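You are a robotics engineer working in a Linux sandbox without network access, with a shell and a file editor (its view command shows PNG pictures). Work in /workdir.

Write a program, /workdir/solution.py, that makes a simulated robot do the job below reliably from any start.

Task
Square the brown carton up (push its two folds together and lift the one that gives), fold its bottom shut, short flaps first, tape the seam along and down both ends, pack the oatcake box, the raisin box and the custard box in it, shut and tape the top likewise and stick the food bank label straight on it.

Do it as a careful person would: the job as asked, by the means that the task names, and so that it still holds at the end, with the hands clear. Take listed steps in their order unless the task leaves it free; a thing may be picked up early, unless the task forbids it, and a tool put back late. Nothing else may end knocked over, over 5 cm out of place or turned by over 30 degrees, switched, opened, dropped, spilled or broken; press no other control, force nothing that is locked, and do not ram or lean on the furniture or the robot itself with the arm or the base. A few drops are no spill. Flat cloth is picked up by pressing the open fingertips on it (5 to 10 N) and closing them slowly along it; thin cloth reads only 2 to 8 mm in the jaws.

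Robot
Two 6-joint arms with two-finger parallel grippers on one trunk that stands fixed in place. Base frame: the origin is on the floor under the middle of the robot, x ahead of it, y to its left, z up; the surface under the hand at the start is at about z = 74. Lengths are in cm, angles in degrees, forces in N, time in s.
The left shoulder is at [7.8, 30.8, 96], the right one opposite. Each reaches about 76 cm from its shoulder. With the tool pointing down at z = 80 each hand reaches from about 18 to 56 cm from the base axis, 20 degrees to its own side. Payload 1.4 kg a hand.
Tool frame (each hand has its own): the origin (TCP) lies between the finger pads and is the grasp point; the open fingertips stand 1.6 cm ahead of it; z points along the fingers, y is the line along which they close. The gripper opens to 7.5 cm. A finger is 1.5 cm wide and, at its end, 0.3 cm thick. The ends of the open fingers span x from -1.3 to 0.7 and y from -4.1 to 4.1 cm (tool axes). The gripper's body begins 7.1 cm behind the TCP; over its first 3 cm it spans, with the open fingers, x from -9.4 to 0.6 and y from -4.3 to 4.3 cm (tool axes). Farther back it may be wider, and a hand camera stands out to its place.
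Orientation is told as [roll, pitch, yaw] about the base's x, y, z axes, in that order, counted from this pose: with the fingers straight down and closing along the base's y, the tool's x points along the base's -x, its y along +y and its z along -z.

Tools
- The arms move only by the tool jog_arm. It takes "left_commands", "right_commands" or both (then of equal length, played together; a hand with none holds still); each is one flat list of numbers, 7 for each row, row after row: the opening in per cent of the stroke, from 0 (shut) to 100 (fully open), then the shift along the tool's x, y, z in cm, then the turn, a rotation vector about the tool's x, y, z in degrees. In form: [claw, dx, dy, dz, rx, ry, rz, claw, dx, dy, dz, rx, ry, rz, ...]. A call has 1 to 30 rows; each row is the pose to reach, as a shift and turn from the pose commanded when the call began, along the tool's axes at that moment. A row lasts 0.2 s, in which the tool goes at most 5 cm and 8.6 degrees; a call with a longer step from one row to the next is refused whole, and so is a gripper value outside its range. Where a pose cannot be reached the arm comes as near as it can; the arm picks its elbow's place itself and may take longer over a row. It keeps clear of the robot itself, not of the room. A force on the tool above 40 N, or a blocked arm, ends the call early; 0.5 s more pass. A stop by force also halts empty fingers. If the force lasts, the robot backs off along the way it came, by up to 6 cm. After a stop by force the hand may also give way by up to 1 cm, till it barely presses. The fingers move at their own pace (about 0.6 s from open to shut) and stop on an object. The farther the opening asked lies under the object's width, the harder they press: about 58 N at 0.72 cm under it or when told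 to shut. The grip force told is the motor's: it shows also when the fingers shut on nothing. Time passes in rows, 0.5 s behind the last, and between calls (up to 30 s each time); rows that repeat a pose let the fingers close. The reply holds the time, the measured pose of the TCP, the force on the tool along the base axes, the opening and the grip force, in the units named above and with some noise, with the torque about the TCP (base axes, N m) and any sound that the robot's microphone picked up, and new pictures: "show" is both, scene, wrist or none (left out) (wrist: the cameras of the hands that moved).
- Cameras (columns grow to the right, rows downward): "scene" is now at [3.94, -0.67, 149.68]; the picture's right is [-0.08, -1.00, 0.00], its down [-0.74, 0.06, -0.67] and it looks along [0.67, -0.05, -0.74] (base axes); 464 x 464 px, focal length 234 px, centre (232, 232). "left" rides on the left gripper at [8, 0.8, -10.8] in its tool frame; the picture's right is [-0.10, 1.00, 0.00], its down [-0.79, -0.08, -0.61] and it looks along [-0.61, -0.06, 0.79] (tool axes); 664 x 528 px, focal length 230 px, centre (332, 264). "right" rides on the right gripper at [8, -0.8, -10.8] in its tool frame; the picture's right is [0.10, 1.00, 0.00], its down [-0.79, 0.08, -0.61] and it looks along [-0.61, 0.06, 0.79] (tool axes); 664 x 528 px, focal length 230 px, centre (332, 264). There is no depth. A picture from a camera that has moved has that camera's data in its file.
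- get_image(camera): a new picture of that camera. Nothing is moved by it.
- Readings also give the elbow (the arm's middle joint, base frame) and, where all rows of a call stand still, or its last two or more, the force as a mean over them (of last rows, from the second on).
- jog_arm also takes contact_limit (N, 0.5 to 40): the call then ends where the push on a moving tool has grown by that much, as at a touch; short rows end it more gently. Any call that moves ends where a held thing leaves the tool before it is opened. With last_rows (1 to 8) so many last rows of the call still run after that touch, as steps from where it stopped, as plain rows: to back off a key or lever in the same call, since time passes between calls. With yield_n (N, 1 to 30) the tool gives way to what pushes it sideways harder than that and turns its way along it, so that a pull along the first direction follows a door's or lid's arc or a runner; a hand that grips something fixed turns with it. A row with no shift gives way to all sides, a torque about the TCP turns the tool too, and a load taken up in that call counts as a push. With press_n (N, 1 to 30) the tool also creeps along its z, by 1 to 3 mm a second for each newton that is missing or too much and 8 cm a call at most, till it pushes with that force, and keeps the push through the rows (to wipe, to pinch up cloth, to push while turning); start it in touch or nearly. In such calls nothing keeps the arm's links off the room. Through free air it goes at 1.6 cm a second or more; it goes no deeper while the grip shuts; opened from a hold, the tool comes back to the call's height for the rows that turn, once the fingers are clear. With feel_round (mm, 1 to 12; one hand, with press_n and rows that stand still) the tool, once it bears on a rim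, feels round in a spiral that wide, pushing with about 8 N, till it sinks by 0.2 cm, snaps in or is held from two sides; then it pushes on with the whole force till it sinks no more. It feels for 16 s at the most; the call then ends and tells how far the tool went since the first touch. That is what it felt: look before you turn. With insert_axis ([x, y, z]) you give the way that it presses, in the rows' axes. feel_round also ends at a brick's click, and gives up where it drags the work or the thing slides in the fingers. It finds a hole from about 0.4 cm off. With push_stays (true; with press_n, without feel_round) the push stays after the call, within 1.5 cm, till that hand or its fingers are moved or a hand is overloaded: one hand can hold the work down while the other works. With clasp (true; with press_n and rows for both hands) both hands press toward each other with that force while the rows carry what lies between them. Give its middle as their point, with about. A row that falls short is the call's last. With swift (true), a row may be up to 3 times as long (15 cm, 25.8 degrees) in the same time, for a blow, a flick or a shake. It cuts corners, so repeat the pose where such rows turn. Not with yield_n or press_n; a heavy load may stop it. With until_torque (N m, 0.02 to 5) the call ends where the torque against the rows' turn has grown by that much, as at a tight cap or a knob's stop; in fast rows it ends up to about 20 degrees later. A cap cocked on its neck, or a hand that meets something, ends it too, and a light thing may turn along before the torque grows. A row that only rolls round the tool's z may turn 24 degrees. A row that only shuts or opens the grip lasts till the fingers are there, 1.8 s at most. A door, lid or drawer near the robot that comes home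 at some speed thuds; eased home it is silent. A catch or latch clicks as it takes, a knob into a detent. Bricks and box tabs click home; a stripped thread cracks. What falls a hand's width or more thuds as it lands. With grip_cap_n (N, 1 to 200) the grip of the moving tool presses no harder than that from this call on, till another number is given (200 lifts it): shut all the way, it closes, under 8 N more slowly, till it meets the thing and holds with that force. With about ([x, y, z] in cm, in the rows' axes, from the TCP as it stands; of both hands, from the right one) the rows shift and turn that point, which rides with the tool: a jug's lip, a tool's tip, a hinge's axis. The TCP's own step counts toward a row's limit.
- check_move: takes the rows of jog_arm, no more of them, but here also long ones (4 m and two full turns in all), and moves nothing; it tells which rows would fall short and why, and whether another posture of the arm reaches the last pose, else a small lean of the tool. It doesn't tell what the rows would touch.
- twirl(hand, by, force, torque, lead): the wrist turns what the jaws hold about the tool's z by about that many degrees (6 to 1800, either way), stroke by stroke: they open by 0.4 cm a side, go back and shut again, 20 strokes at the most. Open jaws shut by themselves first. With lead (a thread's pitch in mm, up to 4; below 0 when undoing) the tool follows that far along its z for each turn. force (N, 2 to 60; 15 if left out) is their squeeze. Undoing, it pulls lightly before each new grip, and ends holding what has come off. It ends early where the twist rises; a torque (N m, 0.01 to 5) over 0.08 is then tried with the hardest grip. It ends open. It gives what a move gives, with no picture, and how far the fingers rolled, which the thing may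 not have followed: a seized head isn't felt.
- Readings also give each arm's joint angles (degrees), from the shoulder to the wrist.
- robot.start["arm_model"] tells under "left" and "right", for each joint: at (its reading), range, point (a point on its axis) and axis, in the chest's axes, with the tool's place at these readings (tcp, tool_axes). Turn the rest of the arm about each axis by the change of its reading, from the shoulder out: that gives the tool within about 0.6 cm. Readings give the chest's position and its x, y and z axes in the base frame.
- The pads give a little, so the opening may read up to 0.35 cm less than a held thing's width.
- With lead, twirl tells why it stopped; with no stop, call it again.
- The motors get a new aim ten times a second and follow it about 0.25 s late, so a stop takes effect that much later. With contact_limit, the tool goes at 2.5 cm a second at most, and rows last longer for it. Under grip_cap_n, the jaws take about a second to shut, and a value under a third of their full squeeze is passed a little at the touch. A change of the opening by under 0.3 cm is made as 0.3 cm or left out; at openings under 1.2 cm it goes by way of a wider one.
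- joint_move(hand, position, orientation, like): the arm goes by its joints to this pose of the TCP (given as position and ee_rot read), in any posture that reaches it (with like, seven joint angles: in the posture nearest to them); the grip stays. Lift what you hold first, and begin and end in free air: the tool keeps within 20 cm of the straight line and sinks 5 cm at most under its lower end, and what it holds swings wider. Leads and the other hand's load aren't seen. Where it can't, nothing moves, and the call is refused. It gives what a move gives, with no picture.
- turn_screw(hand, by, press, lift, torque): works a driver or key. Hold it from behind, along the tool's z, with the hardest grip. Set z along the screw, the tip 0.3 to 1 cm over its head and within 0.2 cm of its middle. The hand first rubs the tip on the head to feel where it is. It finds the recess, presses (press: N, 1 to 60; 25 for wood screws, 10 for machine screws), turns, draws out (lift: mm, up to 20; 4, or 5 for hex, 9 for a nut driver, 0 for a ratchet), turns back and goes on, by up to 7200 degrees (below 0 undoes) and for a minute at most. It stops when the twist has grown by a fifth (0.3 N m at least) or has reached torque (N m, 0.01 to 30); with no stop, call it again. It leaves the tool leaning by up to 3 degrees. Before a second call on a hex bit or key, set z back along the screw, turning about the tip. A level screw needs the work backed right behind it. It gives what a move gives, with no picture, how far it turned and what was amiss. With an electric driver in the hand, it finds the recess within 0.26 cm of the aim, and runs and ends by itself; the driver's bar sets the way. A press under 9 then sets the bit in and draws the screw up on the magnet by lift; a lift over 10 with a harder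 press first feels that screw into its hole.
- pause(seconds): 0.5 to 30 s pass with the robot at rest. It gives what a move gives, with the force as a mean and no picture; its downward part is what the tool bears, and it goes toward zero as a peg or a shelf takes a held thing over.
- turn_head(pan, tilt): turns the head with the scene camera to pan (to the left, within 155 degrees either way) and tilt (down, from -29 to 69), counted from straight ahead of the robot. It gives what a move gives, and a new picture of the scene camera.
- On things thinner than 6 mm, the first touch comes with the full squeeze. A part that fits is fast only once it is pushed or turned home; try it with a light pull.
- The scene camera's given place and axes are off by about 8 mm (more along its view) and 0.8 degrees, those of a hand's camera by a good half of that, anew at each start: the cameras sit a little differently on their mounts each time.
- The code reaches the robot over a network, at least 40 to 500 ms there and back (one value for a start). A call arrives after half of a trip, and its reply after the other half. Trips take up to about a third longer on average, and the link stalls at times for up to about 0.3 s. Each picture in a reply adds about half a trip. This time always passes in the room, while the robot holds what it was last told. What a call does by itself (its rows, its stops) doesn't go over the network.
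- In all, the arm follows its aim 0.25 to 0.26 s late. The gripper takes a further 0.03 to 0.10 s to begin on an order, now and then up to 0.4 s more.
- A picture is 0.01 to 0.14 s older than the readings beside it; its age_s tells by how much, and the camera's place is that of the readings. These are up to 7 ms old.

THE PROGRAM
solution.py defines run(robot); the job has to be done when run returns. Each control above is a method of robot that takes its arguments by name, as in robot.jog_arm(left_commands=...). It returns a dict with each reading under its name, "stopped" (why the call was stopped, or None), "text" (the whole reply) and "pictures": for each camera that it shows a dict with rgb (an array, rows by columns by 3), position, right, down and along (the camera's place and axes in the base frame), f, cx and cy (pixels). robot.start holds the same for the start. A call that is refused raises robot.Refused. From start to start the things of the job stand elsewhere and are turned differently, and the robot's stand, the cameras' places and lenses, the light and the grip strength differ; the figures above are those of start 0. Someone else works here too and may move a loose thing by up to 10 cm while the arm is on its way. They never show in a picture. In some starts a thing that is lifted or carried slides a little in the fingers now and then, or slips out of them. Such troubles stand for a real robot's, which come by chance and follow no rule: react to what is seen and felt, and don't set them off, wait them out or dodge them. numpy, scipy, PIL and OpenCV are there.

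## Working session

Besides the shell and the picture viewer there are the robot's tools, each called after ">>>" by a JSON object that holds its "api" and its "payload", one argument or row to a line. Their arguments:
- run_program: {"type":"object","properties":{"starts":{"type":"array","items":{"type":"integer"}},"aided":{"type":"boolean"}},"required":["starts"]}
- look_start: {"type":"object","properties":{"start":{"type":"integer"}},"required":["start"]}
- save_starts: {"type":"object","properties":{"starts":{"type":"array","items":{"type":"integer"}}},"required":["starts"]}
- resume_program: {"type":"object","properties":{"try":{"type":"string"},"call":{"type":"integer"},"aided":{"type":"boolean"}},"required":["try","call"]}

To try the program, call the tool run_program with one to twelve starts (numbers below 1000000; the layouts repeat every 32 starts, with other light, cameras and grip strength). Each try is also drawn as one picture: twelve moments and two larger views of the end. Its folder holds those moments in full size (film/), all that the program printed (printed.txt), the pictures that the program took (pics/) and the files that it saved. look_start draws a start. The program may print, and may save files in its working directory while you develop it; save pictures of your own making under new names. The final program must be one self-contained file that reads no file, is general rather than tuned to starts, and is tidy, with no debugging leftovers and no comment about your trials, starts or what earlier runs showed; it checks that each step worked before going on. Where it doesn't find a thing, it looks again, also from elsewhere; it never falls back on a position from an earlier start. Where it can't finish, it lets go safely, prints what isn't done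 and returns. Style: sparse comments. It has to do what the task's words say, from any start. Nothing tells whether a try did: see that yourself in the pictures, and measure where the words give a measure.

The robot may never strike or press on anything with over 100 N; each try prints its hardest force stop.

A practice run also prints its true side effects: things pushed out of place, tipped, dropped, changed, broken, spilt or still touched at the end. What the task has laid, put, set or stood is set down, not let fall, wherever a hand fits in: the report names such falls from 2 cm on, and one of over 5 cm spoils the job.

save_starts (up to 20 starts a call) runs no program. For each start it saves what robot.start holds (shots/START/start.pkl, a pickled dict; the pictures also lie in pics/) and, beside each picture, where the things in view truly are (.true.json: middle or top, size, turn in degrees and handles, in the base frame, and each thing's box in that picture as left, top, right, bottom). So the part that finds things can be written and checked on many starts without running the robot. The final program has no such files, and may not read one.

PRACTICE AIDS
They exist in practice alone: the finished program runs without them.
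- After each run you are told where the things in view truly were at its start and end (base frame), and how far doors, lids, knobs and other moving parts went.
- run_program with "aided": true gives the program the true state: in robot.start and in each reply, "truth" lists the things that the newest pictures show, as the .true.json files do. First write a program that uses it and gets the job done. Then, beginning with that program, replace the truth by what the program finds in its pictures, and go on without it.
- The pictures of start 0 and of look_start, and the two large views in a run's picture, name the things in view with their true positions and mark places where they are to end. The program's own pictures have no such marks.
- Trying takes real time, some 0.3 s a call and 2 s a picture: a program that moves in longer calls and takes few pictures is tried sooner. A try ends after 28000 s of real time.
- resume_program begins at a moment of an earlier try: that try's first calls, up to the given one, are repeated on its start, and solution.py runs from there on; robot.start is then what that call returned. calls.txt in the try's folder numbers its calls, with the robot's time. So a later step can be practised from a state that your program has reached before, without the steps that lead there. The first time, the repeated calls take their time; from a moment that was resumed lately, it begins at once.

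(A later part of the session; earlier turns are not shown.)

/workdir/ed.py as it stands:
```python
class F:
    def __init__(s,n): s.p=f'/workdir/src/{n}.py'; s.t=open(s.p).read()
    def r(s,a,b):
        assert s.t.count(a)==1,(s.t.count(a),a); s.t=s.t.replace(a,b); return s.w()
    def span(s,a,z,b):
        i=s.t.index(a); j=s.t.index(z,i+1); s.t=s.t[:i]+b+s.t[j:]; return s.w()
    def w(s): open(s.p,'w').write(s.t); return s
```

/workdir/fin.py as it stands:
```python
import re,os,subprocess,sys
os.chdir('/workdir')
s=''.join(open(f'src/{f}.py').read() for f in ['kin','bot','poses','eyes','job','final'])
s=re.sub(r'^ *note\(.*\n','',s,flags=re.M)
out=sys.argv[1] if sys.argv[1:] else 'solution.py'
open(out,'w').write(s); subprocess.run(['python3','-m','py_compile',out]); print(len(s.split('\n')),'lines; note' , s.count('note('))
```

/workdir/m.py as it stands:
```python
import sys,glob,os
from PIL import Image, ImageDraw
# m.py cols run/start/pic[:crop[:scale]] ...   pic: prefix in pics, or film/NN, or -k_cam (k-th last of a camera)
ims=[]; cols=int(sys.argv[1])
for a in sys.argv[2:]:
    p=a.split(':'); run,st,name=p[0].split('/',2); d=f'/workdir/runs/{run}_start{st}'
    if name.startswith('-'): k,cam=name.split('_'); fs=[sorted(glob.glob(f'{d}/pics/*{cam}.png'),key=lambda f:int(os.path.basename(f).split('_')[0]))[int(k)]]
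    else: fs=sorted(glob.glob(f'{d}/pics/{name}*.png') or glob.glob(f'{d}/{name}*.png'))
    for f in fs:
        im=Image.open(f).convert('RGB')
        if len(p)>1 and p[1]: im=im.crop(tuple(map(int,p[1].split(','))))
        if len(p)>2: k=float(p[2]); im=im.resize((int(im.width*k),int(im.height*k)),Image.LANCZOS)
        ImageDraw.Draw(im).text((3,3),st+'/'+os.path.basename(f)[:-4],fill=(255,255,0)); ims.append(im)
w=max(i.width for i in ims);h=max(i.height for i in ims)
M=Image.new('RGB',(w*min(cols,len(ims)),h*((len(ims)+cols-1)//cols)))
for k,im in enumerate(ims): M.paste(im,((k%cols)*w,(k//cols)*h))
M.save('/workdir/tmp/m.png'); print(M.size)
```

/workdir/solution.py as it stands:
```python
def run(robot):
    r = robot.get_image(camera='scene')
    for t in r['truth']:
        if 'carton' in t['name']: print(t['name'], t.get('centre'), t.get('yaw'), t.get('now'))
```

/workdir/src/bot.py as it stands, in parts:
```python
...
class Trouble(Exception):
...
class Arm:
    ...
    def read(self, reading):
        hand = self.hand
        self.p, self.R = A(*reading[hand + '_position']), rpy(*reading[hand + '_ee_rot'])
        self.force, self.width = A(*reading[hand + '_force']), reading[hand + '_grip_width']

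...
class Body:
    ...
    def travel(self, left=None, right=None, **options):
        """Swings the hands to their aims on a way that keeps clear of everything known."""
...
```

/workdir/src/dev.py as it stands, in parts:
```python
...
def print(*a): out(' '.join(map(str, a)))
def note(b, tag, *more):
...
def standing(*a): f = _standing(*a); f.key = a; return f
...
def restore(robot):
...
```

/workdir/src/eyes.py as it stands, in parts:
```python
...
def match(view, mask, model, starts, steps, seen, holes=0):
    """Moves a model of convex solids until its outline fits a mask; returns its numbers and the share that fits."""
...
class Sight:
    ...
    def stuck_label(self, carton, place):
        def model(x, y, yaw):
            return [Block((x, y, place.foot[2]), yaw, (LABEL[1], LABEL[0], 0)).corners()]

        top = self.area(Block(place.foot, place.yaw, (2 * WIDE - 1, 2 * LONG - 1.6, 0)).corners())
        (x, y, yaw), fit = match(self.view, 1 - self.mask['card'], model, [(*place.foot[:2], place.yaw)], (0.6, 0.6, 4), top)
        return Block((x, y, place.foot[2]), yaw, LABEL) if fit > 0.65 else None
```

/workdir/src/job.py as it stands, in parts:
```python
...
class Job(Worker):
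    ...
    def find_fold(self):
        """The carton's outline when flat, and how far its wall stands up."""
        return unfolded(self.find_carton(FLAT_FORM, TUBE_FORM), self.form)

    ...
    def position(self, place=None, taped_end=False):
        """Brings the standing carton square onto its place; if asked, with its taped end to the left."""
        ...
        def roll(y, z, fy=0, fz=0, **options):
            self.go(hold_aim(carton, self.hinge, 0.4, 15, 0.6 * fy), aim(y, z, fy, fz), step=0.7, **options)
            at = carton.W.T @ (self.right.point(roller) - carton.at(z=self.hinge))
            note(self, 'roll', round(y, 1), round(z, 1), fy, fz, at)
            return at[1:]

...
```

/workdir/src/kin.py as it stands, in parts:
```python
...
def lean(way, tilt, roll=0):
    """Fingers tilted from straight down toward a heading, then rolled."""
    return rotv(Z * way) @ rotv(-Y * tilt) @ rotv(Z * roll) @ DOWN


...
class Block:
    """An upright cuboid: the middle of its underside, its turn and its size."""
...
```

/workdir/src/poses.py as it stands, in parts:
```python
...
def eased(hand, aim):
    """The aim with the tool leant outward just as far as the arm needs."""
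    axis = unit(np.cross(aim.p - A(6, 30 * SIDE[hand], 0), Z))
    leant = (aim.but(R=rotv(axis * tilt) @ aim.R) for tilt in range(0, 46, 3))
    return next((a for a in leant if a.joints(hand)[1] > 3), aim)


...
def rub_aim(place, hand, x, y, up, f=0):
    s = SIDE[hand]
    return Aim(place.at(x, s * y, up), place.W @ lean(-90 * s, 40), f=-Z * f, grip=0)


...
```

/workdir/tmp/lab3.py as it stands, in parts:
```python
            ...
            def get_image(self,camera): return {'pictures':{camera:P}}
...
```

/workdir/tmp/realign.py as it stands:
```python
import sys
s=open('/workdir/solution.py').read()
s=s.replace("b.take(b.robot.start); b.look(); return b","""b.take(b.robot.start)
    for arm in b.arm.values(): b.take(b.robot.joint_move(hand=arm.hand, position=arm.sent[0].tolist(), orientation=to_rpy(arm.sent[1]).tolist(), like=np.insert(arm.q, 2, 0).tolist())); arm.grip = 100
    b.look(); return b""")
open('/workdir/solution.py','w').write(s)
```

```bash
cd /workdir && python3 - <<'E'
import glob,re,collections
C=collections.Counter(); ex=collections.defaultdict(list)
for f in sorted(glob.glob('/workdir/runs/1[4-6]*_start*/full.txt')):
    L=open(f).read().split('\n')
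    for i,l in enumerate(L):
        m=re.match(r'\[roll t(\d+)\] \S+ -1 (\S+) 0',l)
        if m:
            rip='rip' in L[i-1]
            low=re.search(r'\] \S+ (\S+)',next(x for x in L[i-1::-1] if x.startswith('[roll'))).group(1)
            res=next((x for x in L[i:] if x.startswith(('[taped','tape_end'))),'')
            t=re.match(r'\[taped t\d+\] (\S+) (\S+)',res)
            k=(low,rip,'err' if not t else 'ok' if float(t.group(1))>=.9 and float(t.group(2))>=3 else 'bad')
            C[k]+=1; ex[k].append((f.split('/')[3],m.group(1),t and t.groups()))
for k in sorted(C): print(k,C[k],ex[k][:12] if C[k]<20 else '')
E
```

```text
('-5.60', False, 'bad') 2 [('147_start90', '1089', ('0.00', '2.60')), ('147_start90', '1197', ('0.00', '2.60'))]
('-5.60', True, 'bad') 3 [('142_start5', '997', ('0.65', '5.60')), ('144_start23', '1175', ('1.00', '2.20')), ('147_start90', '1307', ('0.00', '2.40'))]
('-5.60', True, 'err') 1 [('147_start74', '1104', None)]
('-5.60', True, 'ok') 84 
('-6.50', False, 'bad') 1 [('160_start1046', '710', ('0.00', '0.00'))]
('-6.50', False, 'err') 1 [('159_start1026', '454', None)]
('-6.50', True, 'bad') 7 [('142_start12', '373', ('0.25', '6.00')), ('142_start12', '470', ('0.45', '6.00')), ('142_start23', '513', ('0.00', '6.00')), ('142_start23', '608', ('0.00', '6.20')), ('142_start23', '704', ('0.00', '6.00')), ('142_start24', '546', ('0.25', '6.00')), ('142_start24', '638', ('0.85', '6.00'))]
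('-6.50', True, 'err') 7 [('142_start12', '722', None), ('142_start23', '818', None), ('144_start23', '442', None), ('147_start84', '571', None), ('154_start85', '741', None), ('154_start85', '844', None), ('159_start1046', '495', None)]
('-6.50', True, 'ok') 93 
```

```bash
cd /workdir && python3 - <<'E'
from ed import F
j=F('job')
j.r('''        pressed = min(roll(wall, low, 6.5)[0], wall + 1)
        roll(pressed, low, 6.5)
        roll(pressed, -1, 6.5)
''','''        for press in (7, 9, 11):
            pressed = min(roll(wall, low, press)[0], wall + press / 6.5)
            roll(pressed, low, press)
            roll(pressed, -1, press)
            if re.search(r'heard:.*\\brip', self.last['text']):
                break
            for at in ((wall - 1.5, -1), (wall - 1.5, low), (wall, low)):
                roll(*at)
        else:
            raise Trouble('the tape does not catch on the wall')
''')
j.r('top = roll(wall + y, top - 0.3, 0, -7.5)[1] + 0.2','top = roll(wall + y, top - 0.3, 0, -press - 0.8)[1] + 0.2')
j.r('roll(wall + 14.4, top, 0.9, -7.5)','roll(wall + 14.4, top, 0.9, -press - 0.8)')
j.r("(36, 36, 6))), 2.5)","(36, 36, 6))), 3.8)")
j.r("(24, 24, 4))), 2.4), 0.9)","(24, 24, 4))), 3.2), 0.9)")
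j.r("        if angle > 85:\n            return","        if angle > 74:\n            return")
j.r("""        bend = 139
        for _ in range(3):""","""        bend = 139
        for _ in range(2):""")
j.r("""        if self.find_fold()[1] < 84:
            raise Trouble('the carton is not square')""","""        if self.find_fold()[1] < 70:  # stiff card stays a little askew till the short flaps hold it
            raise Trouble('the carton does not stay open')""")
j.r("tries=6):","tries=8):")
E
grep -n "tries" mk.py fin.py | head; R=158/1042; ls runs/158_start1042/pics/*.png | tail -12; cat runs/158_start1042/printed.txt; tail -45 runs/158_start1042/calls.txt | tr '\n' ';'
```

```text
mk.py:3:os.chdir('/workdir'); extra="RESUME = None\n"; opt=dict(until='',loud='',tries='2'); files=[]
mk.py:13:open('solution.py','w').write(''.join(open(f'src/{f}.py').read() for f in ['kin','bot','poses','eyes','dev','job','main']+files)+extra+f"TRIES = {opt['tries']}\nUNTIL = {opt['until']!r}\nLOUD = {tuple(opt['loud'].split(','))!r}\n")
runs/158_start1042/pics/708_right.png
runs/158_start1042/pics/710_scene.png
runs/158_start1042/pics/711_scene.png
runs/158_start1042/pics/713_scene.png
runs/158_start1042/pics/721_scene.png
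runs/158_start1042/pics/723_right.png
runs/158_start1042/pics/736_scene.png
runs/158_start1042/pics/747_scene.png
runs/158_start1042/pics/749_scene.png
runs/158_start1042/pics/754_scene.png
runs/158_start1042/pics/756_scene.png
runs/158_start1042/pics/765_scene.png
The carton is packed, taped and labelled.
683 1143.8 s get_image;684 1148.7 s jog_arm;685 1148.8 s get_image;686 1149.8 s jog_arm;687 1150.5 s jog_arm;688 1151.3 s jog_arm;689 1152.2 s jog_arm;690 1153.6 s jog_arm;691 1154.8 s jog_arm;692 1156.6 s jog_arm;693 1159.0 s jog_arm;694 1161.5 s jog_arm;695 1162.3 s jog_arm;696 1163.1 s jog_arm;697 1163.9 s jog_arm;698 1163.9 s get_image;699 1165.0 s jog_arm;700 1165.8 s jog_arm;701 1166.6 s jog_arm;702 1170.3 s jog_arm;703 1175.1 s jog_arm;704 1180.1 s jog_arm;705 1181.5 s jog_arm;706 1185.7 s jog_arm;707 1187.9 s jog_arm;708 1192.5 s jog_arm;709 1192.5 s get_image;710 1198.1 s jog_arm;711 1198.2 s get_image;712 1199.5 s jog_arm;713 1202.8 s jog_arm;714 1204.7 s jog_arm;715 1209.3 s jog_arm;716 1209.3 s get_image;717 1214.4 s jog_arm;718 1214.4 s get_image;719 1217.3 s jog_arm;720 1220.1 s jog_arm;721 1223.2 s jog_arm;722 1225.9 s jog_arm;723 1228.9 s jog_arm;724 1231.8 s jog_arm;725 1232.6 s jog_arm;726 1237.4 s jog_arm;727 1237.4 s get_image;
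```

```bash
cd /workdir && R=158/1042; C=140,90,340,270:3; python3 m.py 3 $R/721_scene:$C $R/723_right:32,0,632,528 $R/736_scene:$C $R/747_scene:$C $R/754_scene:$C $R/765_scene:$C
```

```text
(1800, 1080)
```

View /workdir/tmp/m.png

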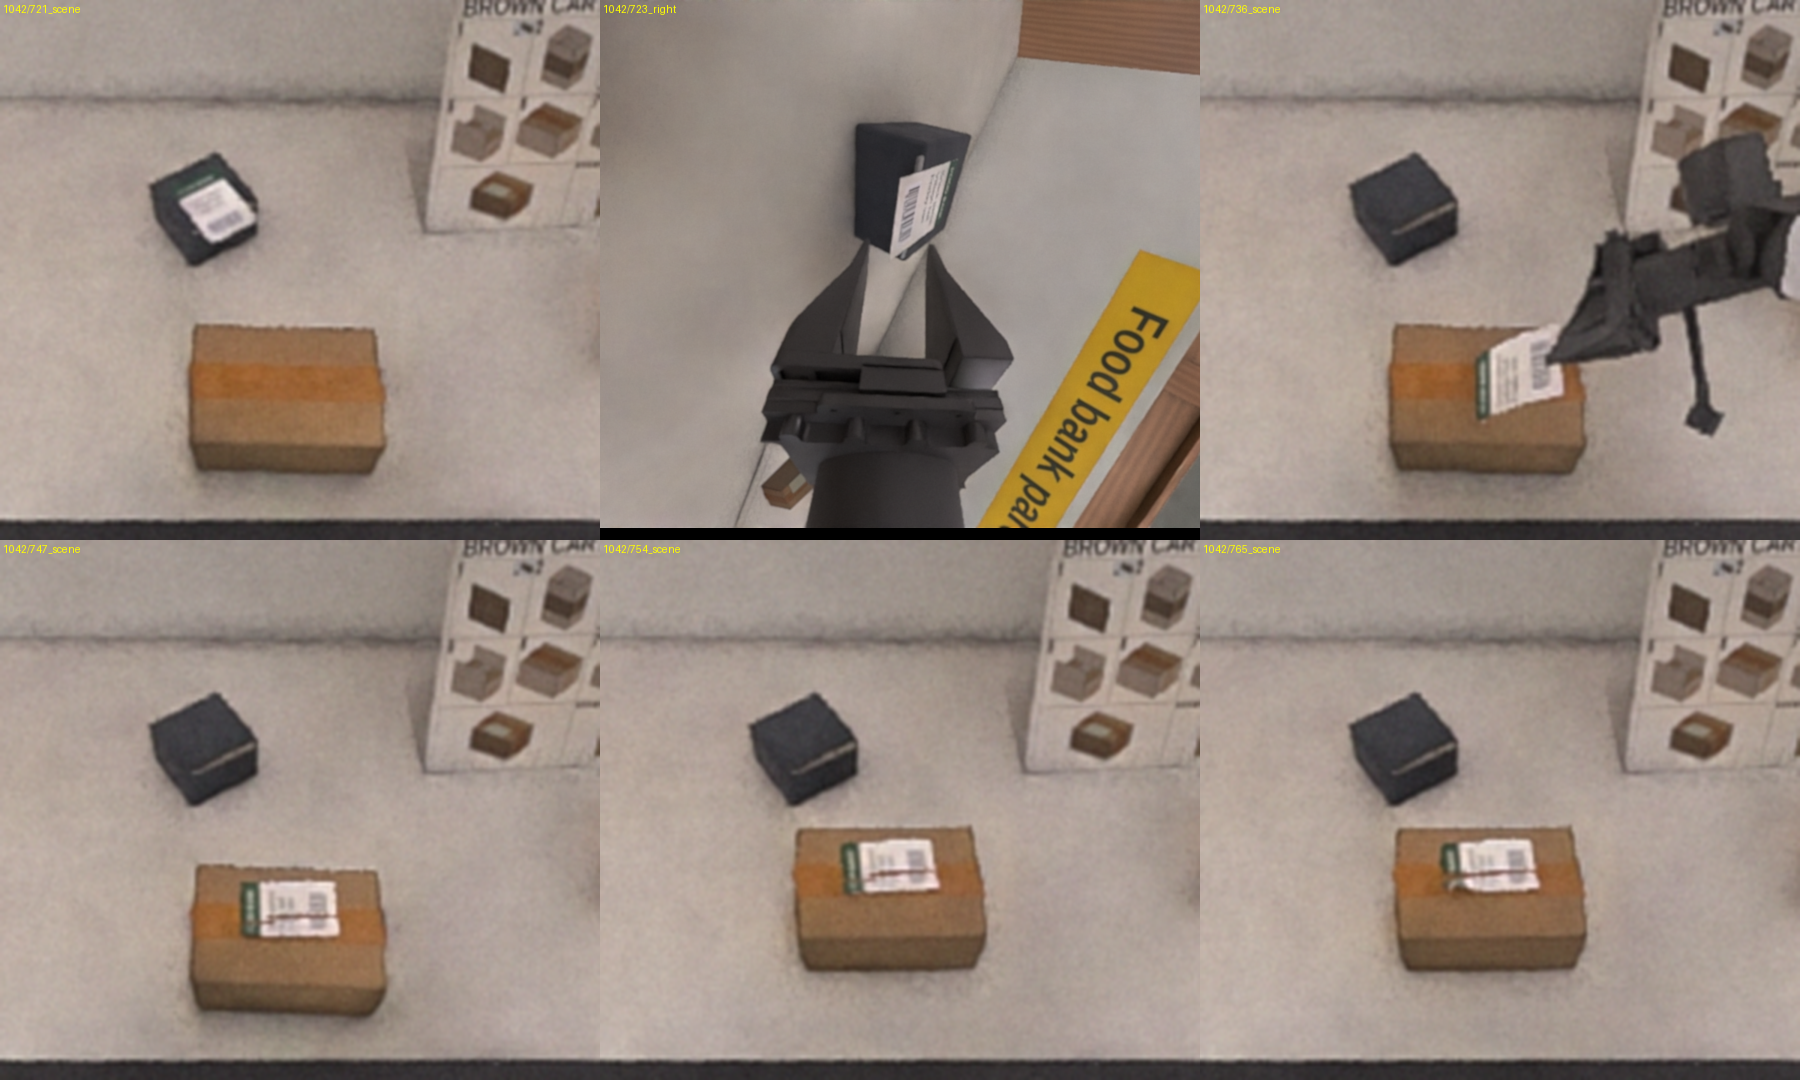

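```bash
cd /workdir && cat mk.py; python3 mk.py until=begin; tail -32 runs/158_start1052/calls.txt | tr '\n' ';'; cat runs/158_start1052/printed.txt
```

```text
import sys,glob,os,pickle,base64,subprocess
# mk.py [RUN@tag] [until=tag] [loud=a,b] [files...]
os.chdir('/workdir'); extra="RESUME = None\n"; opt=dict(until='',loud='',tries='2'); files=[]
for a in sys.argv[1:]:
    if '@' in a:
        run,tag=a.split('@'); d=[r for r in sorted(glob.glob('runs/*')) if os.path.basename(r).startswith(run)][0]
        raw=open(f'{d}/ck_{tag}.pkl','rb').read(); t=pickle.loads(raw)[0]
        calls=[l.split() for l in open(d+'/calls.txt') if l[0].isdigit()]
        n=min(calls,key=lambda c:abs(float(c[1])-t)); print('resume',os.path.basename(d),'call',n,t)
        extra=f"RESUME = {base64.b64encode(raw).decode()!r}\nSTAGE = {tag!r}\n"
    elif '=' in a: k,v=a.split('='); opt[k]=v
    else: files.append(a)
open('solution.py','w').write(''.join(open(f'src/{f}.py').read() for f in ['kin','bot','poses','eyes','dev','job','main']+files)+extra+f"TRIES = {opt['tries']}\nUNTIL = {opt['until']!r}\nLOUD = {tuple(opt['loud'].split(','))!r}\n")
subprocess.run(['python3','-m','py_compile','solution.py']); subprocess.run(['date'])
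import re
src=open('solution.py').read()
print('undefined:',{n for n in re.findall(r'self\.(\w+)',src) if not re.search(rf'def {n}\b|self\.{n}\b[^=\n(]*= ',src)})
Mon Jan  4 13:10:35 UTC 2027
undefined: set()
639 1181.4 s jog_arm;640 1182.3 s jog_arm;641 1182.5 s get_image;642 1183.7 s jog_arm;643 1184.6 s jog_arm;644 1185.5 s jog_arm;645 1186.4 s jog_arm;646 1190.3 s jog_arm;647 1195.2 s jog_arm;648 1200.3 s jog_arm;649 1201.9 s jog_arm;650 1206.2 s jog_arm;651 1208.5 s jog_arm;652 1213.2 s jog_arm;653 1213.4 s get_image;654 1218.6 s jog_arm;655 1218.8 s get_image;656 1220.7 s jog_arm;657 1223.7 s jog_arm;658 1228.7 s jog_arm;659 1228.9 s get_image;660 1234.1 s jog_arm;661 1234.3 s get_image;662 1237.4 s jog_arm;663 1240.3 s jog_arm;664 1243.4 s jog_arm;665 1246.3 s jog_arm;666 1249.5 s jog_arm;667 1252.4 s jog_arm;668 1253.3 s jog_arm;669 1258.2 s jog_arm;670 1258.4 s get_image;clear_table: the oatcake box has moved
smooth_label: an arm was stopped
The carton is packed, taped and labelled.
```

>>> {"api": "run_program", "payload": {
  "starts": [1042,1052],
  "aided": true
}}

```text
start 1042: the program ran to its end; ended at 8 s after 6 calls; force stops 0; side effects: none; picture: runs/164_start1042/film.png
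truly, at the start (base frame, cm): brown carton middle [38.9, -15.7, 74.2], turned -97.0 degrees; oatcake box middle [27.0, 14.4, 76.0], turned 83.0 degrees; brown carton inside top [34.5, -15.1, 81.8], turned -97.0 degrees; raisin box middle [38.3, 5.5, 75.8], turned -98.0 degrees; custard box middle [47.0, 7.4, 76.1], turned -91.0 degrees; food bank label middle [59.5, 6.6, 81.5], turned -56.0 degrees; brown carton left bottom flap middle [30.9, -11.2, 74.8], turned to 0.0 degrees (shut 90.0, open 0.0); brown carton front bottom flap middle [30.1, -14.6, 74.2], turned to 0.0 degrees (shut 90.0, open 0.0); brown carton left wall middle [39.3, -12.2, 74.8], turned to 2.0 degrees (shut 90.0, open 0.0); brown carton back bottom flap middle [28.3, -29.5, 75.1], turned to 0.0 degrees (shut 90.0, open 0.0); brown carton back wall middle [37.1, -30.6, 75.1], turned to 178.0 degrees (shut 90.0, open 0.0); brown carton left top flap middle [47.7, -13.2, 74.8], turned to 0.0 degrees (shut 90.0, open 0.0); brown carton front top flap middle [47.7, -16.7, 74.2], turned to 0.0 degrees (shut 90.0, open 0.0); brown carton back top flap middle [46.0, -31.6, 75.1], turned to 0.0 degrees (shut 90.0, open 0.0)
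truly, at the end (base frame, cm): brown carton middle [38.9, -15.7, 74.2], turned -97.0 degrees; oatcake box middle [27.0, 14.4, 76.0], turned 83.0 degrees; raisin box middle [38.3, 5.5, 75.8], turned -98.0 degrees; custard box middle [47.0, 7.4, 76.1], turned -91.0 degrees; food bank label middle [59.5, 6.6, 81.5], turned -56.0 degrees; brown carton back bottom flap middle [28.3, -29.5, 75.1], turned to 0.0 degrees (shut 90.0, open 0.0); red tape gun middle [41.3, -53.9, 76.9], turned 25.0 degrees; brown carton back wall middle [37.1, -30.6, 75.1], turned to 178.0 degrees (shut 90.0, open 0.0); brown carton back top flap middle [46.0, -31.6, 75.1], turned to 0.0 degrees (shut 90.0, open 0.0); brown carton front bottom flap middle [30.1, -14.6, 74.2], turned to 0.0 degrees (shut 90.0, open 0.0)
truly, parts that move: brown carton left bottom flap turns from 90 (shut) to 0 (open) degrees: 0 at the start, 0 to 0 on the way, 0 at the end; brown carton front bottom flap turns from 90 (shut) to 0 (open) degrees: 0 at the start, 0 to 0 on the way, 0 at the end; brown carton left wall turns from 90 (shut) to 0 (open) degrees: 2 at the start, 2 to 2 on the way, 2 at the end; brown carton back bottom flap turns from 90 (shut) to 0 (open) degrees: 0 at the start, 0 to 0 on the way, 0 at the end; brown carton back wall turns from 90 (shut) to 0 (open) degrees: 178 at the start, 178 to 178 on the way, 178 at the end; brown carton left top flap turns from 90 (shut) to 0 (open) degrees: 0 at the start, 0 to 0 on the way, 0 at the end; brown carton front top flap turns from 90 (shut) to 0 (open) degrees: 0 at the start, 0 to 0 on the way, 0 at the end; brown carton back top flap turns from 90 (shut) to 0 (open) degrees: 0 at the start, 0 to 0 on the way, 0 at the end
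END begin 3.9

start 1052: the program ran to its end; ended at 9 s after 6 calls; force stops 0; side effects: none; picture: runs/164_start1052/film.png
truly, at the start (base frame, cm): brown carton middle [37.7, -11.9, 74.2], turned -71.0 degrees; oatcake box middle [29.4, 19.5, 76.0], turned -75.0 degrees; brown carton inside top [33.5, -13.3, 81.8], turned -71.0 degrees; raisin box middle [40.0, 16.4, 75.8], turned 70.0 degrees; custard box middle [53.2, 11.6, 76.1], turned -89.0 degrees; food bank label middle [66.8, 7.8, 81.5], turned -102.0 degrees; brown carton left bottom flap middle [28.5, -11.3, 74.8], turned to 0.0 degrees (shut 90.0, open 0.0); brown carton front bottom flap middle [29.3, -14.7, 74.2], turned to 0.0 degrees (shut 90.0, open 0.0); brown carton left wall middle [36.6, -8.6, 74.8], turned to 2.0 degrees (shut 90.0, open 0.0); brown carton left top flap middle [44.6, -5.8, 74.8], turned to 0.0 degrees (shut 90.0, open 0.0); brown carton back bottom flap middle [34.1, -28.9, 75.1], turned to 0.0 degrees (shut 90.0, open 0.0); brown carton front top flap middle [46.1, -9.0, 74.2], turned to 0.0 degrees (shut 90.0, open 0.0); brown carton back wall middle [42.5, -26.1, 75.1], turned to 178.0 degrees (shut 90.0, open 0.0); brown carton back top flap middle [50.9, -23.2, 75.1], turned to 0.0 degrees (shut 90.0, open 0.0); label feeder middle [69.4, 7.3, 77.7], turned -102.0 degrees
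truly, at the end (base frame, cm): brown carton middle [37.7, -11.9, 74.2], turned -71.0 degrees; oatcake box middle [29.4, 19.5, 76.0], turned -75.0 degrees; brown carton inside top [33.5, -13.3, 81.8], turned -71.0 degrees; raisin box middle [40.0, 16.4, 75.8], turned 70.0 degrees; custard box middle [53.2, 11.6, 76.1], turned -89.0 degrees; food bank label middle [66.8, 7.8, 81.5], turned -102.0 degrees; brown carton right bottom flap middle [35.6, -32.1, 74.4], turned to -0.0 degrees (shut 90.0, open 0.0); brown carton back bottom flap middle [34.1, -28.9, 75.1], turned to 0.0 degrees (shut 90.0, open 0.0); red tape gun middle [45.3, -52.6, 76.9], turned 29.0 degrees; brown carton back wall middle [42.5, -26.1, 75.1], turned to 178.0 degrees (shut 90.0, open 0.0)
truly, parts that move: brown carton left bottom flap turns from 90 (shut) to 0 (open) degrees: 0 at the start, 0 to 0 on the way, 0 at the end; brown carton front bottom flap turns from 90 (shut) to 0 (open) degrees: 0 at the start, 0 to 0 on the way, 0 at the end; brown carton left wall turns from 90 (shut) to 0 (open) degrees: 2 at the start, 2 to 2 on the way, 2 at the end; brown carton left top flap turns from 90 (shut) to 0 (open) degrees: 0 at the start, 0 to 0 on the way, 0 at the end; brown carton back bottom flap turns from 90 (shut) to 0 (open) degrees: 0 at the start, 0 to 0 on the way, 0 at the end; brown carton front top flap turns from 90 (shut) to 0 (open) degrees: 0 at the start, 0 to 0 on the way, 0 at the end; brown carton back wall turns from 90 (shut) to 0 (open) degrees: 178 at the start, 178 to 178 on the way, 178 at the end; brown carton back top flap turns from 90 (shut) to 0 (open) degrees: 0 at the start, 0 to 0 on the way, 0 at the end
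END begin 4.3
```

```bash
cd /workdir && R=158/1052; C=110,90,340,290:2.6; python3 m.py 3 $R/-7_scene:$C $R/-6_scene:$C $R/-5_scene:$C $R/-4_scene:$C $R/-3_scene:$C $R/-1_scene:$C; grep -h "^\[done" runs/1[45]*/full.txt | cut -c1-140 | tail -32
```

```text
(1794, 1040)
[done t1542] foo[42.0, -0.3, 84.6] y-177 t0 -0.36 [2.6 0.6 10.8] 3.40 
[done t1160] foo[42.6, -2.7, 84.6] y5 t0 3.36 [3.6 -1.5 10.8] 4.36 
[done t1313] foo[45.2, -2.9, 84.5] y0 t0 -0.36 [3.3 -1.8 10.8] -0.12 
[done t1218] foo[43.6, -0.4, 84.5] y0 t0 0.36 [2.  0.3 10.8] -0.40 
[done t1193] foo[44.2, 0.7, 84.5] y-177 t0 3.00 [2.7 1.6 10.8] 4.00 
[done t1417] foo[42.2, -0.8, 84.6] y-173 t0 6.00 [2.8 0.4 10.8] 5.24 
[done t1244] foo[43.4, -0.1, 84.6] y-171 t0 6.78 [2.3 0.7 10.8] 9.30 
[done t1124] foo[41.8, -0.1, 84.8] y-173 t3 6.36 [2.4 1. 10.8] 6.88 
[done t1692] foo[40.7, -1.4, 84.6] y-175 t0 4.08 [1.7 -0.4 10.8] 5.32 
[done t1309] foo[42.3, 0.0, 84.6] y-175 t3 1.86 [2.1 1.4 10.8] 5.62 
[done t1396] foo[44.1, -1.4, 84.6] y6 t0 5.28 [2.4 -0.1 10.8] 4.80 
[done t1310] foo[41.5, -1.0, 84.7] y176 t0 0.00 [2.9 0.3 10.8] -2.52 
[done t1409] foo[42.0, -0.9, 84.6] y-1 t0 -0.42 [2.8 0.1 10.8] -0.42 
[done t1222] foo[41.4, -0.3, 84.6] y-1 t0 0.78 [2.7 0.7 10.8] -1.22 
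[done t1503] foo[41.8, -2.2, 84.5] y-3 t0 0.36 [2.9 -1. 10.8] -3.88 
[done t1586] foo[41.5, -0.7, 84.5] y-179 t0 1.14 [3.1 0.3 10.8] 1.14 
[done t1275] foo[41.3, 0.1, 84.5] y-174 t0 5.64 [2.5 1.3 10.8] 6.12 
[done t1170] foo[42.2, -2.4, 84.6] y-171 t0 6.72 [3.2 -0.8 10.8] 10.24 
[done t1593] foo[41.3, -0.3, 84.8] y-3 t0 -0.78 [2.7 0.7 10.8] -2.54 
[done t1560] foo[43.9, -1.5, 84.5] y-177 t0 4.50 [2.4 -0.4 10.8] 3.26 
[done t1343] foo[40.6, 1.4, 84.5] y5 t0 2.28 [3.5 1.1 10.8] 4.52 
[done t1319] foo[43.3, -0.8, 84.5] y0 t0 0.00 [2. -0.1 10.8] -0.48 
[done t1524] foo[40.4, -1.2, 84.9] y-174 t5 3.72 [2.3 -0.2 10.8] 5.96 
[done t1441] foo[41.3, 1.8, 84.5] y180 t0 1.86 [2.4 2.5 10.8] -0.66 
[done t1187] foo[43.7, -0.9, 84.5] y-176 t0 3.72 [2.5 0.3 10.8] 3.72 
[done t1484] foo[41.3, -0.9, 84.5] y-175 t0 2.64 [2.7 0.1 10.8] 5.88 
[done t1432] foo[41.3, -1.6, 84.6] y-180 t0 2.22 [2.3 -0.3 10.8] -0.26 
[done t1314] foo[43.3, -0.8, 84.6] y-177 t0 -0.42 [2.6 -0.2 10.8] 3.82 
[done t1305] foo[44.8, 0.1, 84.6] y-176 t0 1.50 [3.3 0.8 10.8] 3.98 
[done t1458] foo[41.4, -0.8, 84.6] y2 t0 1.50 [2.5 0.1 10.8] 1.50 
[done t1614] foo[43.2, -0.3, 84.5] y-171 t0 4.50 [2.5 0.5 10.8] 9.50 
[done t1431] foo[43.7, 0.8, 84.6] y5 t0 3.36 [3.2 1.5 10.8] 4.60 
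```

View /workdir/tmp/m.png

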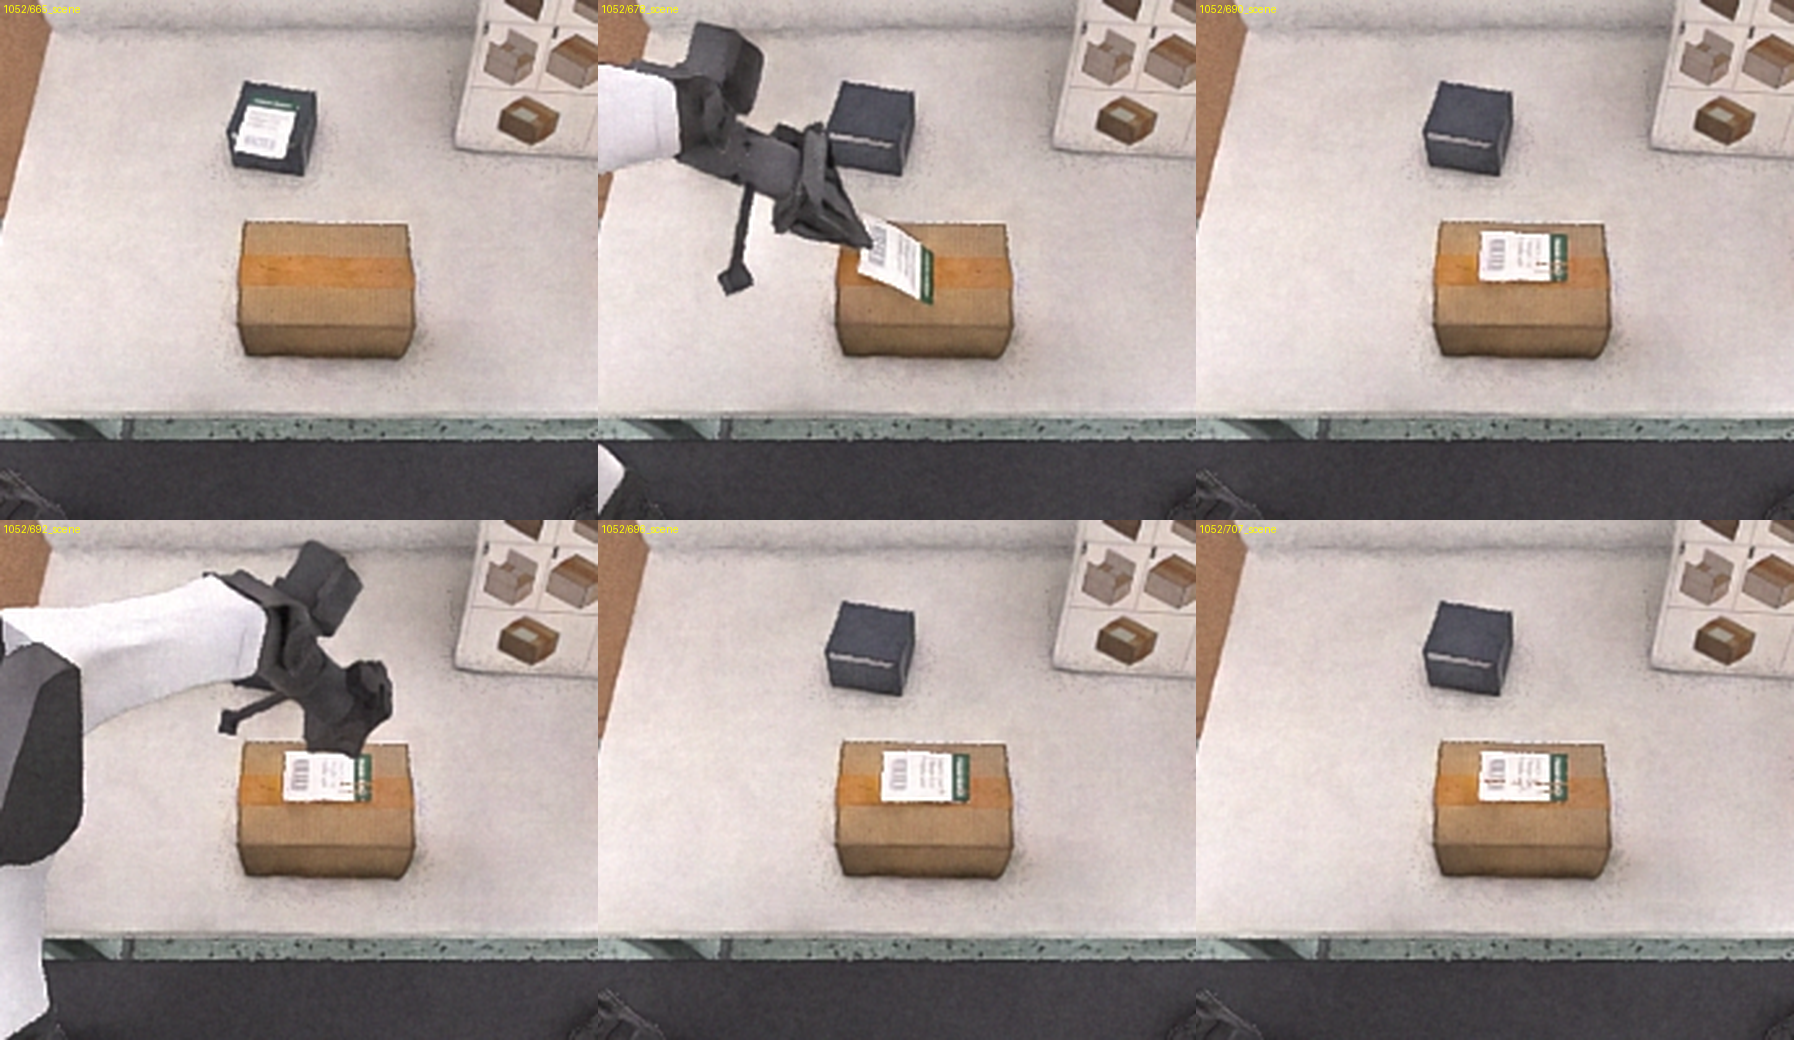

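```bash
cd /workdir && cat > src/x3.py <<'E'
def run(robot):
    b = restore(robot); b.packed = list(BOXES); b.hinge = UPRIGHT; b.form = standing(UPRIGHT); b.limp = False
    for n in BOXES: del b.things[n]
    for a in b.arm.values(): a.grip = 0
    carton = b.position()
    label = b.sight.stuck_label(carton, Block(carton.at(z=UPRIGHT + 0.2), carton.yaw, LABEL))
    note(b, 'done', 'food bank label', carton.yaw, label and label.foot - carton.foot, label and label.yaw)
    b.travel(rub_aim(label, 'left', 0, -3.8, 4), eased('right', Aim(carton.at(-13, -9, UPRIGHT + 3), carton.W @ lean(40, 55), TCP, grip=100)))
    for y, x in product((-3.8, 0, 3.8), (-2.2, 2.2)):
        for way in (((1.5,),), ((0,), (0, 6)), ((0,), (1.5,))):
            b.go([rub_aim(label, 'left', x, y, *more) for more in way], step=1.5)
            robot.get_image(camera='right'); note(b, 'done', x, y, way[-1], 'food bank label', b.left.force)
    b.go(b.left.aim.but(Z * 4)); robot.get_image(camera='right'); robot.turn_head(pan=150, tilt=-20)
E
python3 mk.py 164_start1042@begin loud=done x3 && python3 tmp/realign.py
```

```text
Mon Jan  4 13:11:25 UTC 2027
resume 164_start1042 call ['2', '3.9', 's', 'turn_head'] 3.9
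undefined: set()
```

>>> {"api": "resume_program", "payload": {
  "try": "158_start1042",
  "call": 716,
  "aided": true
}}

```text
start 1042: the program ran to its end; ended at 1246 s after 44 calls; force stops 0; side effects: none; picture: runs/165_start1042/film.png
truly, at the start (base frame, cm): brown carton middle [38.9, -15.7, 74.2], turned -97.0 degrees; oatcake box middle [27.0, 14.4, 76.0], turned 83.0 degrees; brown carton inside top [34.5, -15.1, 81.8], turned -97.0 degrees; raisin box middle [38.3, 5.5, 75.8], turned -98.0 degrees; custard box middle [47.0, 7.4, 76.1], turned -91.0 degrees; food bank label middle [59.5, 6.6, 81.5], turned -56.0 degrees; brown carton left bottom flap middle [30.9, -11.2, 74.8], turned to 0.0 degrees (shut 90.0, open 0.0); brown carton front bottom flap middle [30.1, -14.6, 74.2], turned to 0.0 degrees (shut 90.0, open 0.0); brown carton left wall middle [39.3, -12.2, 74.8], turned to 2.0 degrees (shut 90.0, open 0.0); brown carton back bottom flap middle [28.3, -29.5, 75.1], turned to 0.0 degrees (shut 90.0, open 0.0); brown carton back wall middle [37.1, -30.6, 75.1], turned to 178.0 degrees (shut 90.0, open 0.0); brown carton left top flap middle [47.7, -13.2, 74.8], turned to 0.0 degrees (shut 90.0, open 0.0); brown carton front top flap middle [47.7, -16.7, 74.2], turned to 0.0 degrees (shut 90.0, open 0.0); brown carton back top flap middle [46.0, -31.6, 75.1], turned to 0.0 degrees (shut 90.0, open 0.0)
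truly, at the end (base frame, cm): brown carton middle [46.5, -1.3, 79.2], turned -89.0 degrees; oatcake box middle [42.4, 1.3, 76.7], turned 93.0 degrees; brown carton inside top [38.8, -1.5, 74.8], turned -89.0 degrees; raisin box middle [34.9, 0.9, 76.5], turned -86.0 degrees; custard box middle [40.3, 2.1, 80.8], turned -178.0 degrees; food bank label middle [40.9, -1.7, 85.3], turned 5.0 degrees; brown carton front top flap middle [42.7, -1.4, 84.3], turned to 90.0 degrees (shut 90.0, open 0.0); brown carton left top flap middle [38.8, 5.6, 83.9], turned to 89.7 degrees (shut 90.0, open 0.0); brown carton back top flap middle [35.0, -2.1, 84.4], turned to 88.7 degrees (shut 90.0, open 0.0); brown carton back wall middle [31.2, -2.2, 79.2], turned to 92.3 degrees (shut 90.0, open 0.0); brown carton right top flap middle [38.8, -9.1, 83.9], turned to 90.5 degrees (shut 90.0, open 0.0); brown carton left wall middle [38.6, 9.4, 79.2], turned to 87.7 degrees (shut 90.0, open 0.0); brown carton right wall middle [39.0, -12.9, 79.2], turned to 87.7 degrees (shut 90.0, open 0.0); brown carton left bottom flap middle [38.8, 5.6, 74.5], turned to 89.7 degrees (shut 90.0, open 0.0); brown carton front bottom flap middle [42.7, -1.4, 74.2], turned to 90.0 degrees (shut 90.0, open 0.0); brown carton back bottom flap middle [35.0, -2.1, 74.2], turned to 90.0 degrees (shut 90.0, open 0.0)
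truly, parts that move: brown carton left bottom flap turns from 90 (shut) to 0 (open) degrees: 0 at the start, 0 to 159.6 on the way, 89.7 at the end; brown carton front bottom flap turns from 90 (shut) to 0 (open) degrees: 0 at the start, -1.5 to 90.5 on the way, 90 at the end; brown carton left wall turns from 90 (shut) to 0 (open) degrees: 2 at the start, 2 to 135 on the way, 87.7 at the end; brown carton back bottom flap turns from 90 (shut) to 0 (open) degrees: 0 at the start, -3.2 to 90.4 on the way, 90 at the end; brown carton back wall turns from 90 (shut) to 0 (open) degrees: 178 at the start, 45 to 178 on the way, 92.3 at the end; brown carton left top flap turns from 90 (shut) to 0 (open) degrees: 0 at the start, -1.5 to 96.9 on the way, 89.7 at the end; brown carton front top flap turns from 90 (shut) to 0 (open) degrees: 0 at the start, -0.8 to 90.3 on the way, 90 at the end; brown carton back top flap turns from 90 (shut) to 0 (open) degrees: 0 at the start, -2.1 to 90.3 on the way, 88.7 at the end
  ! t1209 taken
[done t1211] foo[40.7, -1.7, 85.0] y5 t0 1.14 [2.3 -0.1 10.8] 4.62 
[done t1217] -2.20 -3.80 (1.5,) foo[40.7, -1.7, 85.0] y5 t0 [5.4 -4.  0.1] Le[-0.1 -0.1 -0.3] Re[-0.2 -0.1 0. ] btf=89 lw=88
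[done t1219] -2.20 -3.80 (0, 6) foo[40.6, -1.7, 84.6] y5 t2 [0.7 1.2 12.1] Le[-0.2 0.2 -0. ] Re[-0.2 -0.1 0. ] btf=89 lw=88
[done t1220] -2.20 -3.80 (1.5,) foo[40.7, -1.7, 85.0] y5 t0 [-2.1 1.5 -2.9] Le[-0.1 0.2 -0.6] Re[-0.2 -0.1 0. ] btf=89 lw=88
[done t1222] 2.20 -3.80 (1.5,) foo[40.7, -1.7, 85.0] y5 t0 [-7.6 4.8 -0.7] Le[-0.  0.2 -0.1] Re[-0.2 -0.1 0. ] btf=89 lw=88
[done t1223] 2.20 -3.80 (0, 6) foo[40.7, -1.7, 85.0] y5 t0 [-1.7 0.6 8.1] Le[0.1 0.4 -0.2] Re[-0.2 -0.1 0. ] btf=89 lw=88
[done t1224] 2.20 -3.80 (1.5,) foo[40.7, -1.7, 85.0] y5 t0 [-3.8 2.2 -2.7] Le[-0.2 0.3 -1. ] Re[-0.2 -0.1 0. ] btf=89 lw=88
[done t1226] -2.20 0 (1.5,) foo[40.7, -1.7, 85.0] y5 t0 [5.5 -3.5 0.6] Le[0.3 0.1 -0.3] Re[-0.2 -0.1 0. ] btf=89 lw=88
[done t1227] -2.20 0 (0, 6) foo[40.7, -1.7, 85.0] y5 t0 [0.9 -0.6 7.3] Le[0.2 0.1 0.2] Re[-0.2 -0.1 0. ] btf=89 lw=88
[done t1229] -2.20 0 (1.5,) foo[40.7, -1.7, 85.0] y5 t0 [-1.4 0.1 -5. ] Le[-0.1 0.4 -0.7] Re[-0.2 -0.1 0. ] btf=89 lw=88
[done t1230] 2.20 0 (1.5,) foo[40.7, -1.7, 85.0] y5 t0 [-6.9 3.6 -0.5] Le[0.1 0.2 0. ] Re[-0.2 -0.1 0. ] btf=89 lw=88
[done t1232] 2.20 0 (0, 6) foo[40.7, -1.7, 85.0] y5 t0 [-0.4 -0.3 6.7] Le[-0.1 0.4 -0.2] Re[-0.2 -0.1 0. ] btf=89 lw=88
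[done t1233] 2.20 0 (1.5,) foo[40.7, -1.7, 85.0] y5 t0 [0.9 -1. -2.2] Le[-0.3 0.4 -0.8] Re[-0.2 -0.1 0. ] btf=89 lw=88
[done t1235] -2.20 3.80 (1.5,) foo[40.7, -1.7, 85.0] y5 t0 [4.4 -1.7 0.8] Le[0.1 0.1 -0.1] Re[-0.2 -0.1 0. ] btf=89 lw=88
[done t1236] -2.20 3.80 (0, 6) foo[40.7, -1.7, 84.9] y5 t0 [1.8 -0.9 6.8] Le[0.6 0.2 -0. ] Re[-0.2 -0.1 0. ] btf=89 lw=88
[done t1238] -2.20 3.80 (1.5,) foo[40.7, -1.7, 85.0] y5 t0 [-0.6 -0.2 -3.2] Le[-0.2 0.5 -0.8] Re[-0.2 -0.1 0. ] btf=89 lw=88
[done t1239] 2.20 3.80 (1.5,) foo[40.7, -1.7, 85.0] y5 t0 [-5.8 1.6 -0.9] Le[-0.1 0.2 -0.1] Re[-0.2 -0.1 0. ] btf=89 lw=88
[done t1240] 2.20 3.80 (0, 6) foo[40.9, -1.7, 85.3] y5 t0 [1.8 -0.7 8. ] Le[0.  0.2 -0.1] Re[-0.2 -0.1 0. ] btf=89 lw=88
[done t1242] 2.20 3.80 (1.5,) foo[40.9, -1.7, 85.3] y5 t0 [-2.8 -0.1 -3.1] Le[-0.1 0.2 -0.7] Re[-0.2 -0.1 0. ] btf=89 lw=88
```

```bash
cd /workdir && R=165/1042; C=150,60,480,300:1.4; python3 m.py 4 $R/-19_right:$C $R/-18_right:$C $R/-15_right:$C $R/-12_right:$C $R/-9_right:$C $R/-7_right:$C $R/-6_right:$C $R/-5_right:$C $R/-4_right:$C $R/-3_right:$C $R/-2_right:$C $R/-1_right:$C
```

```text
(1844, 1008)
```

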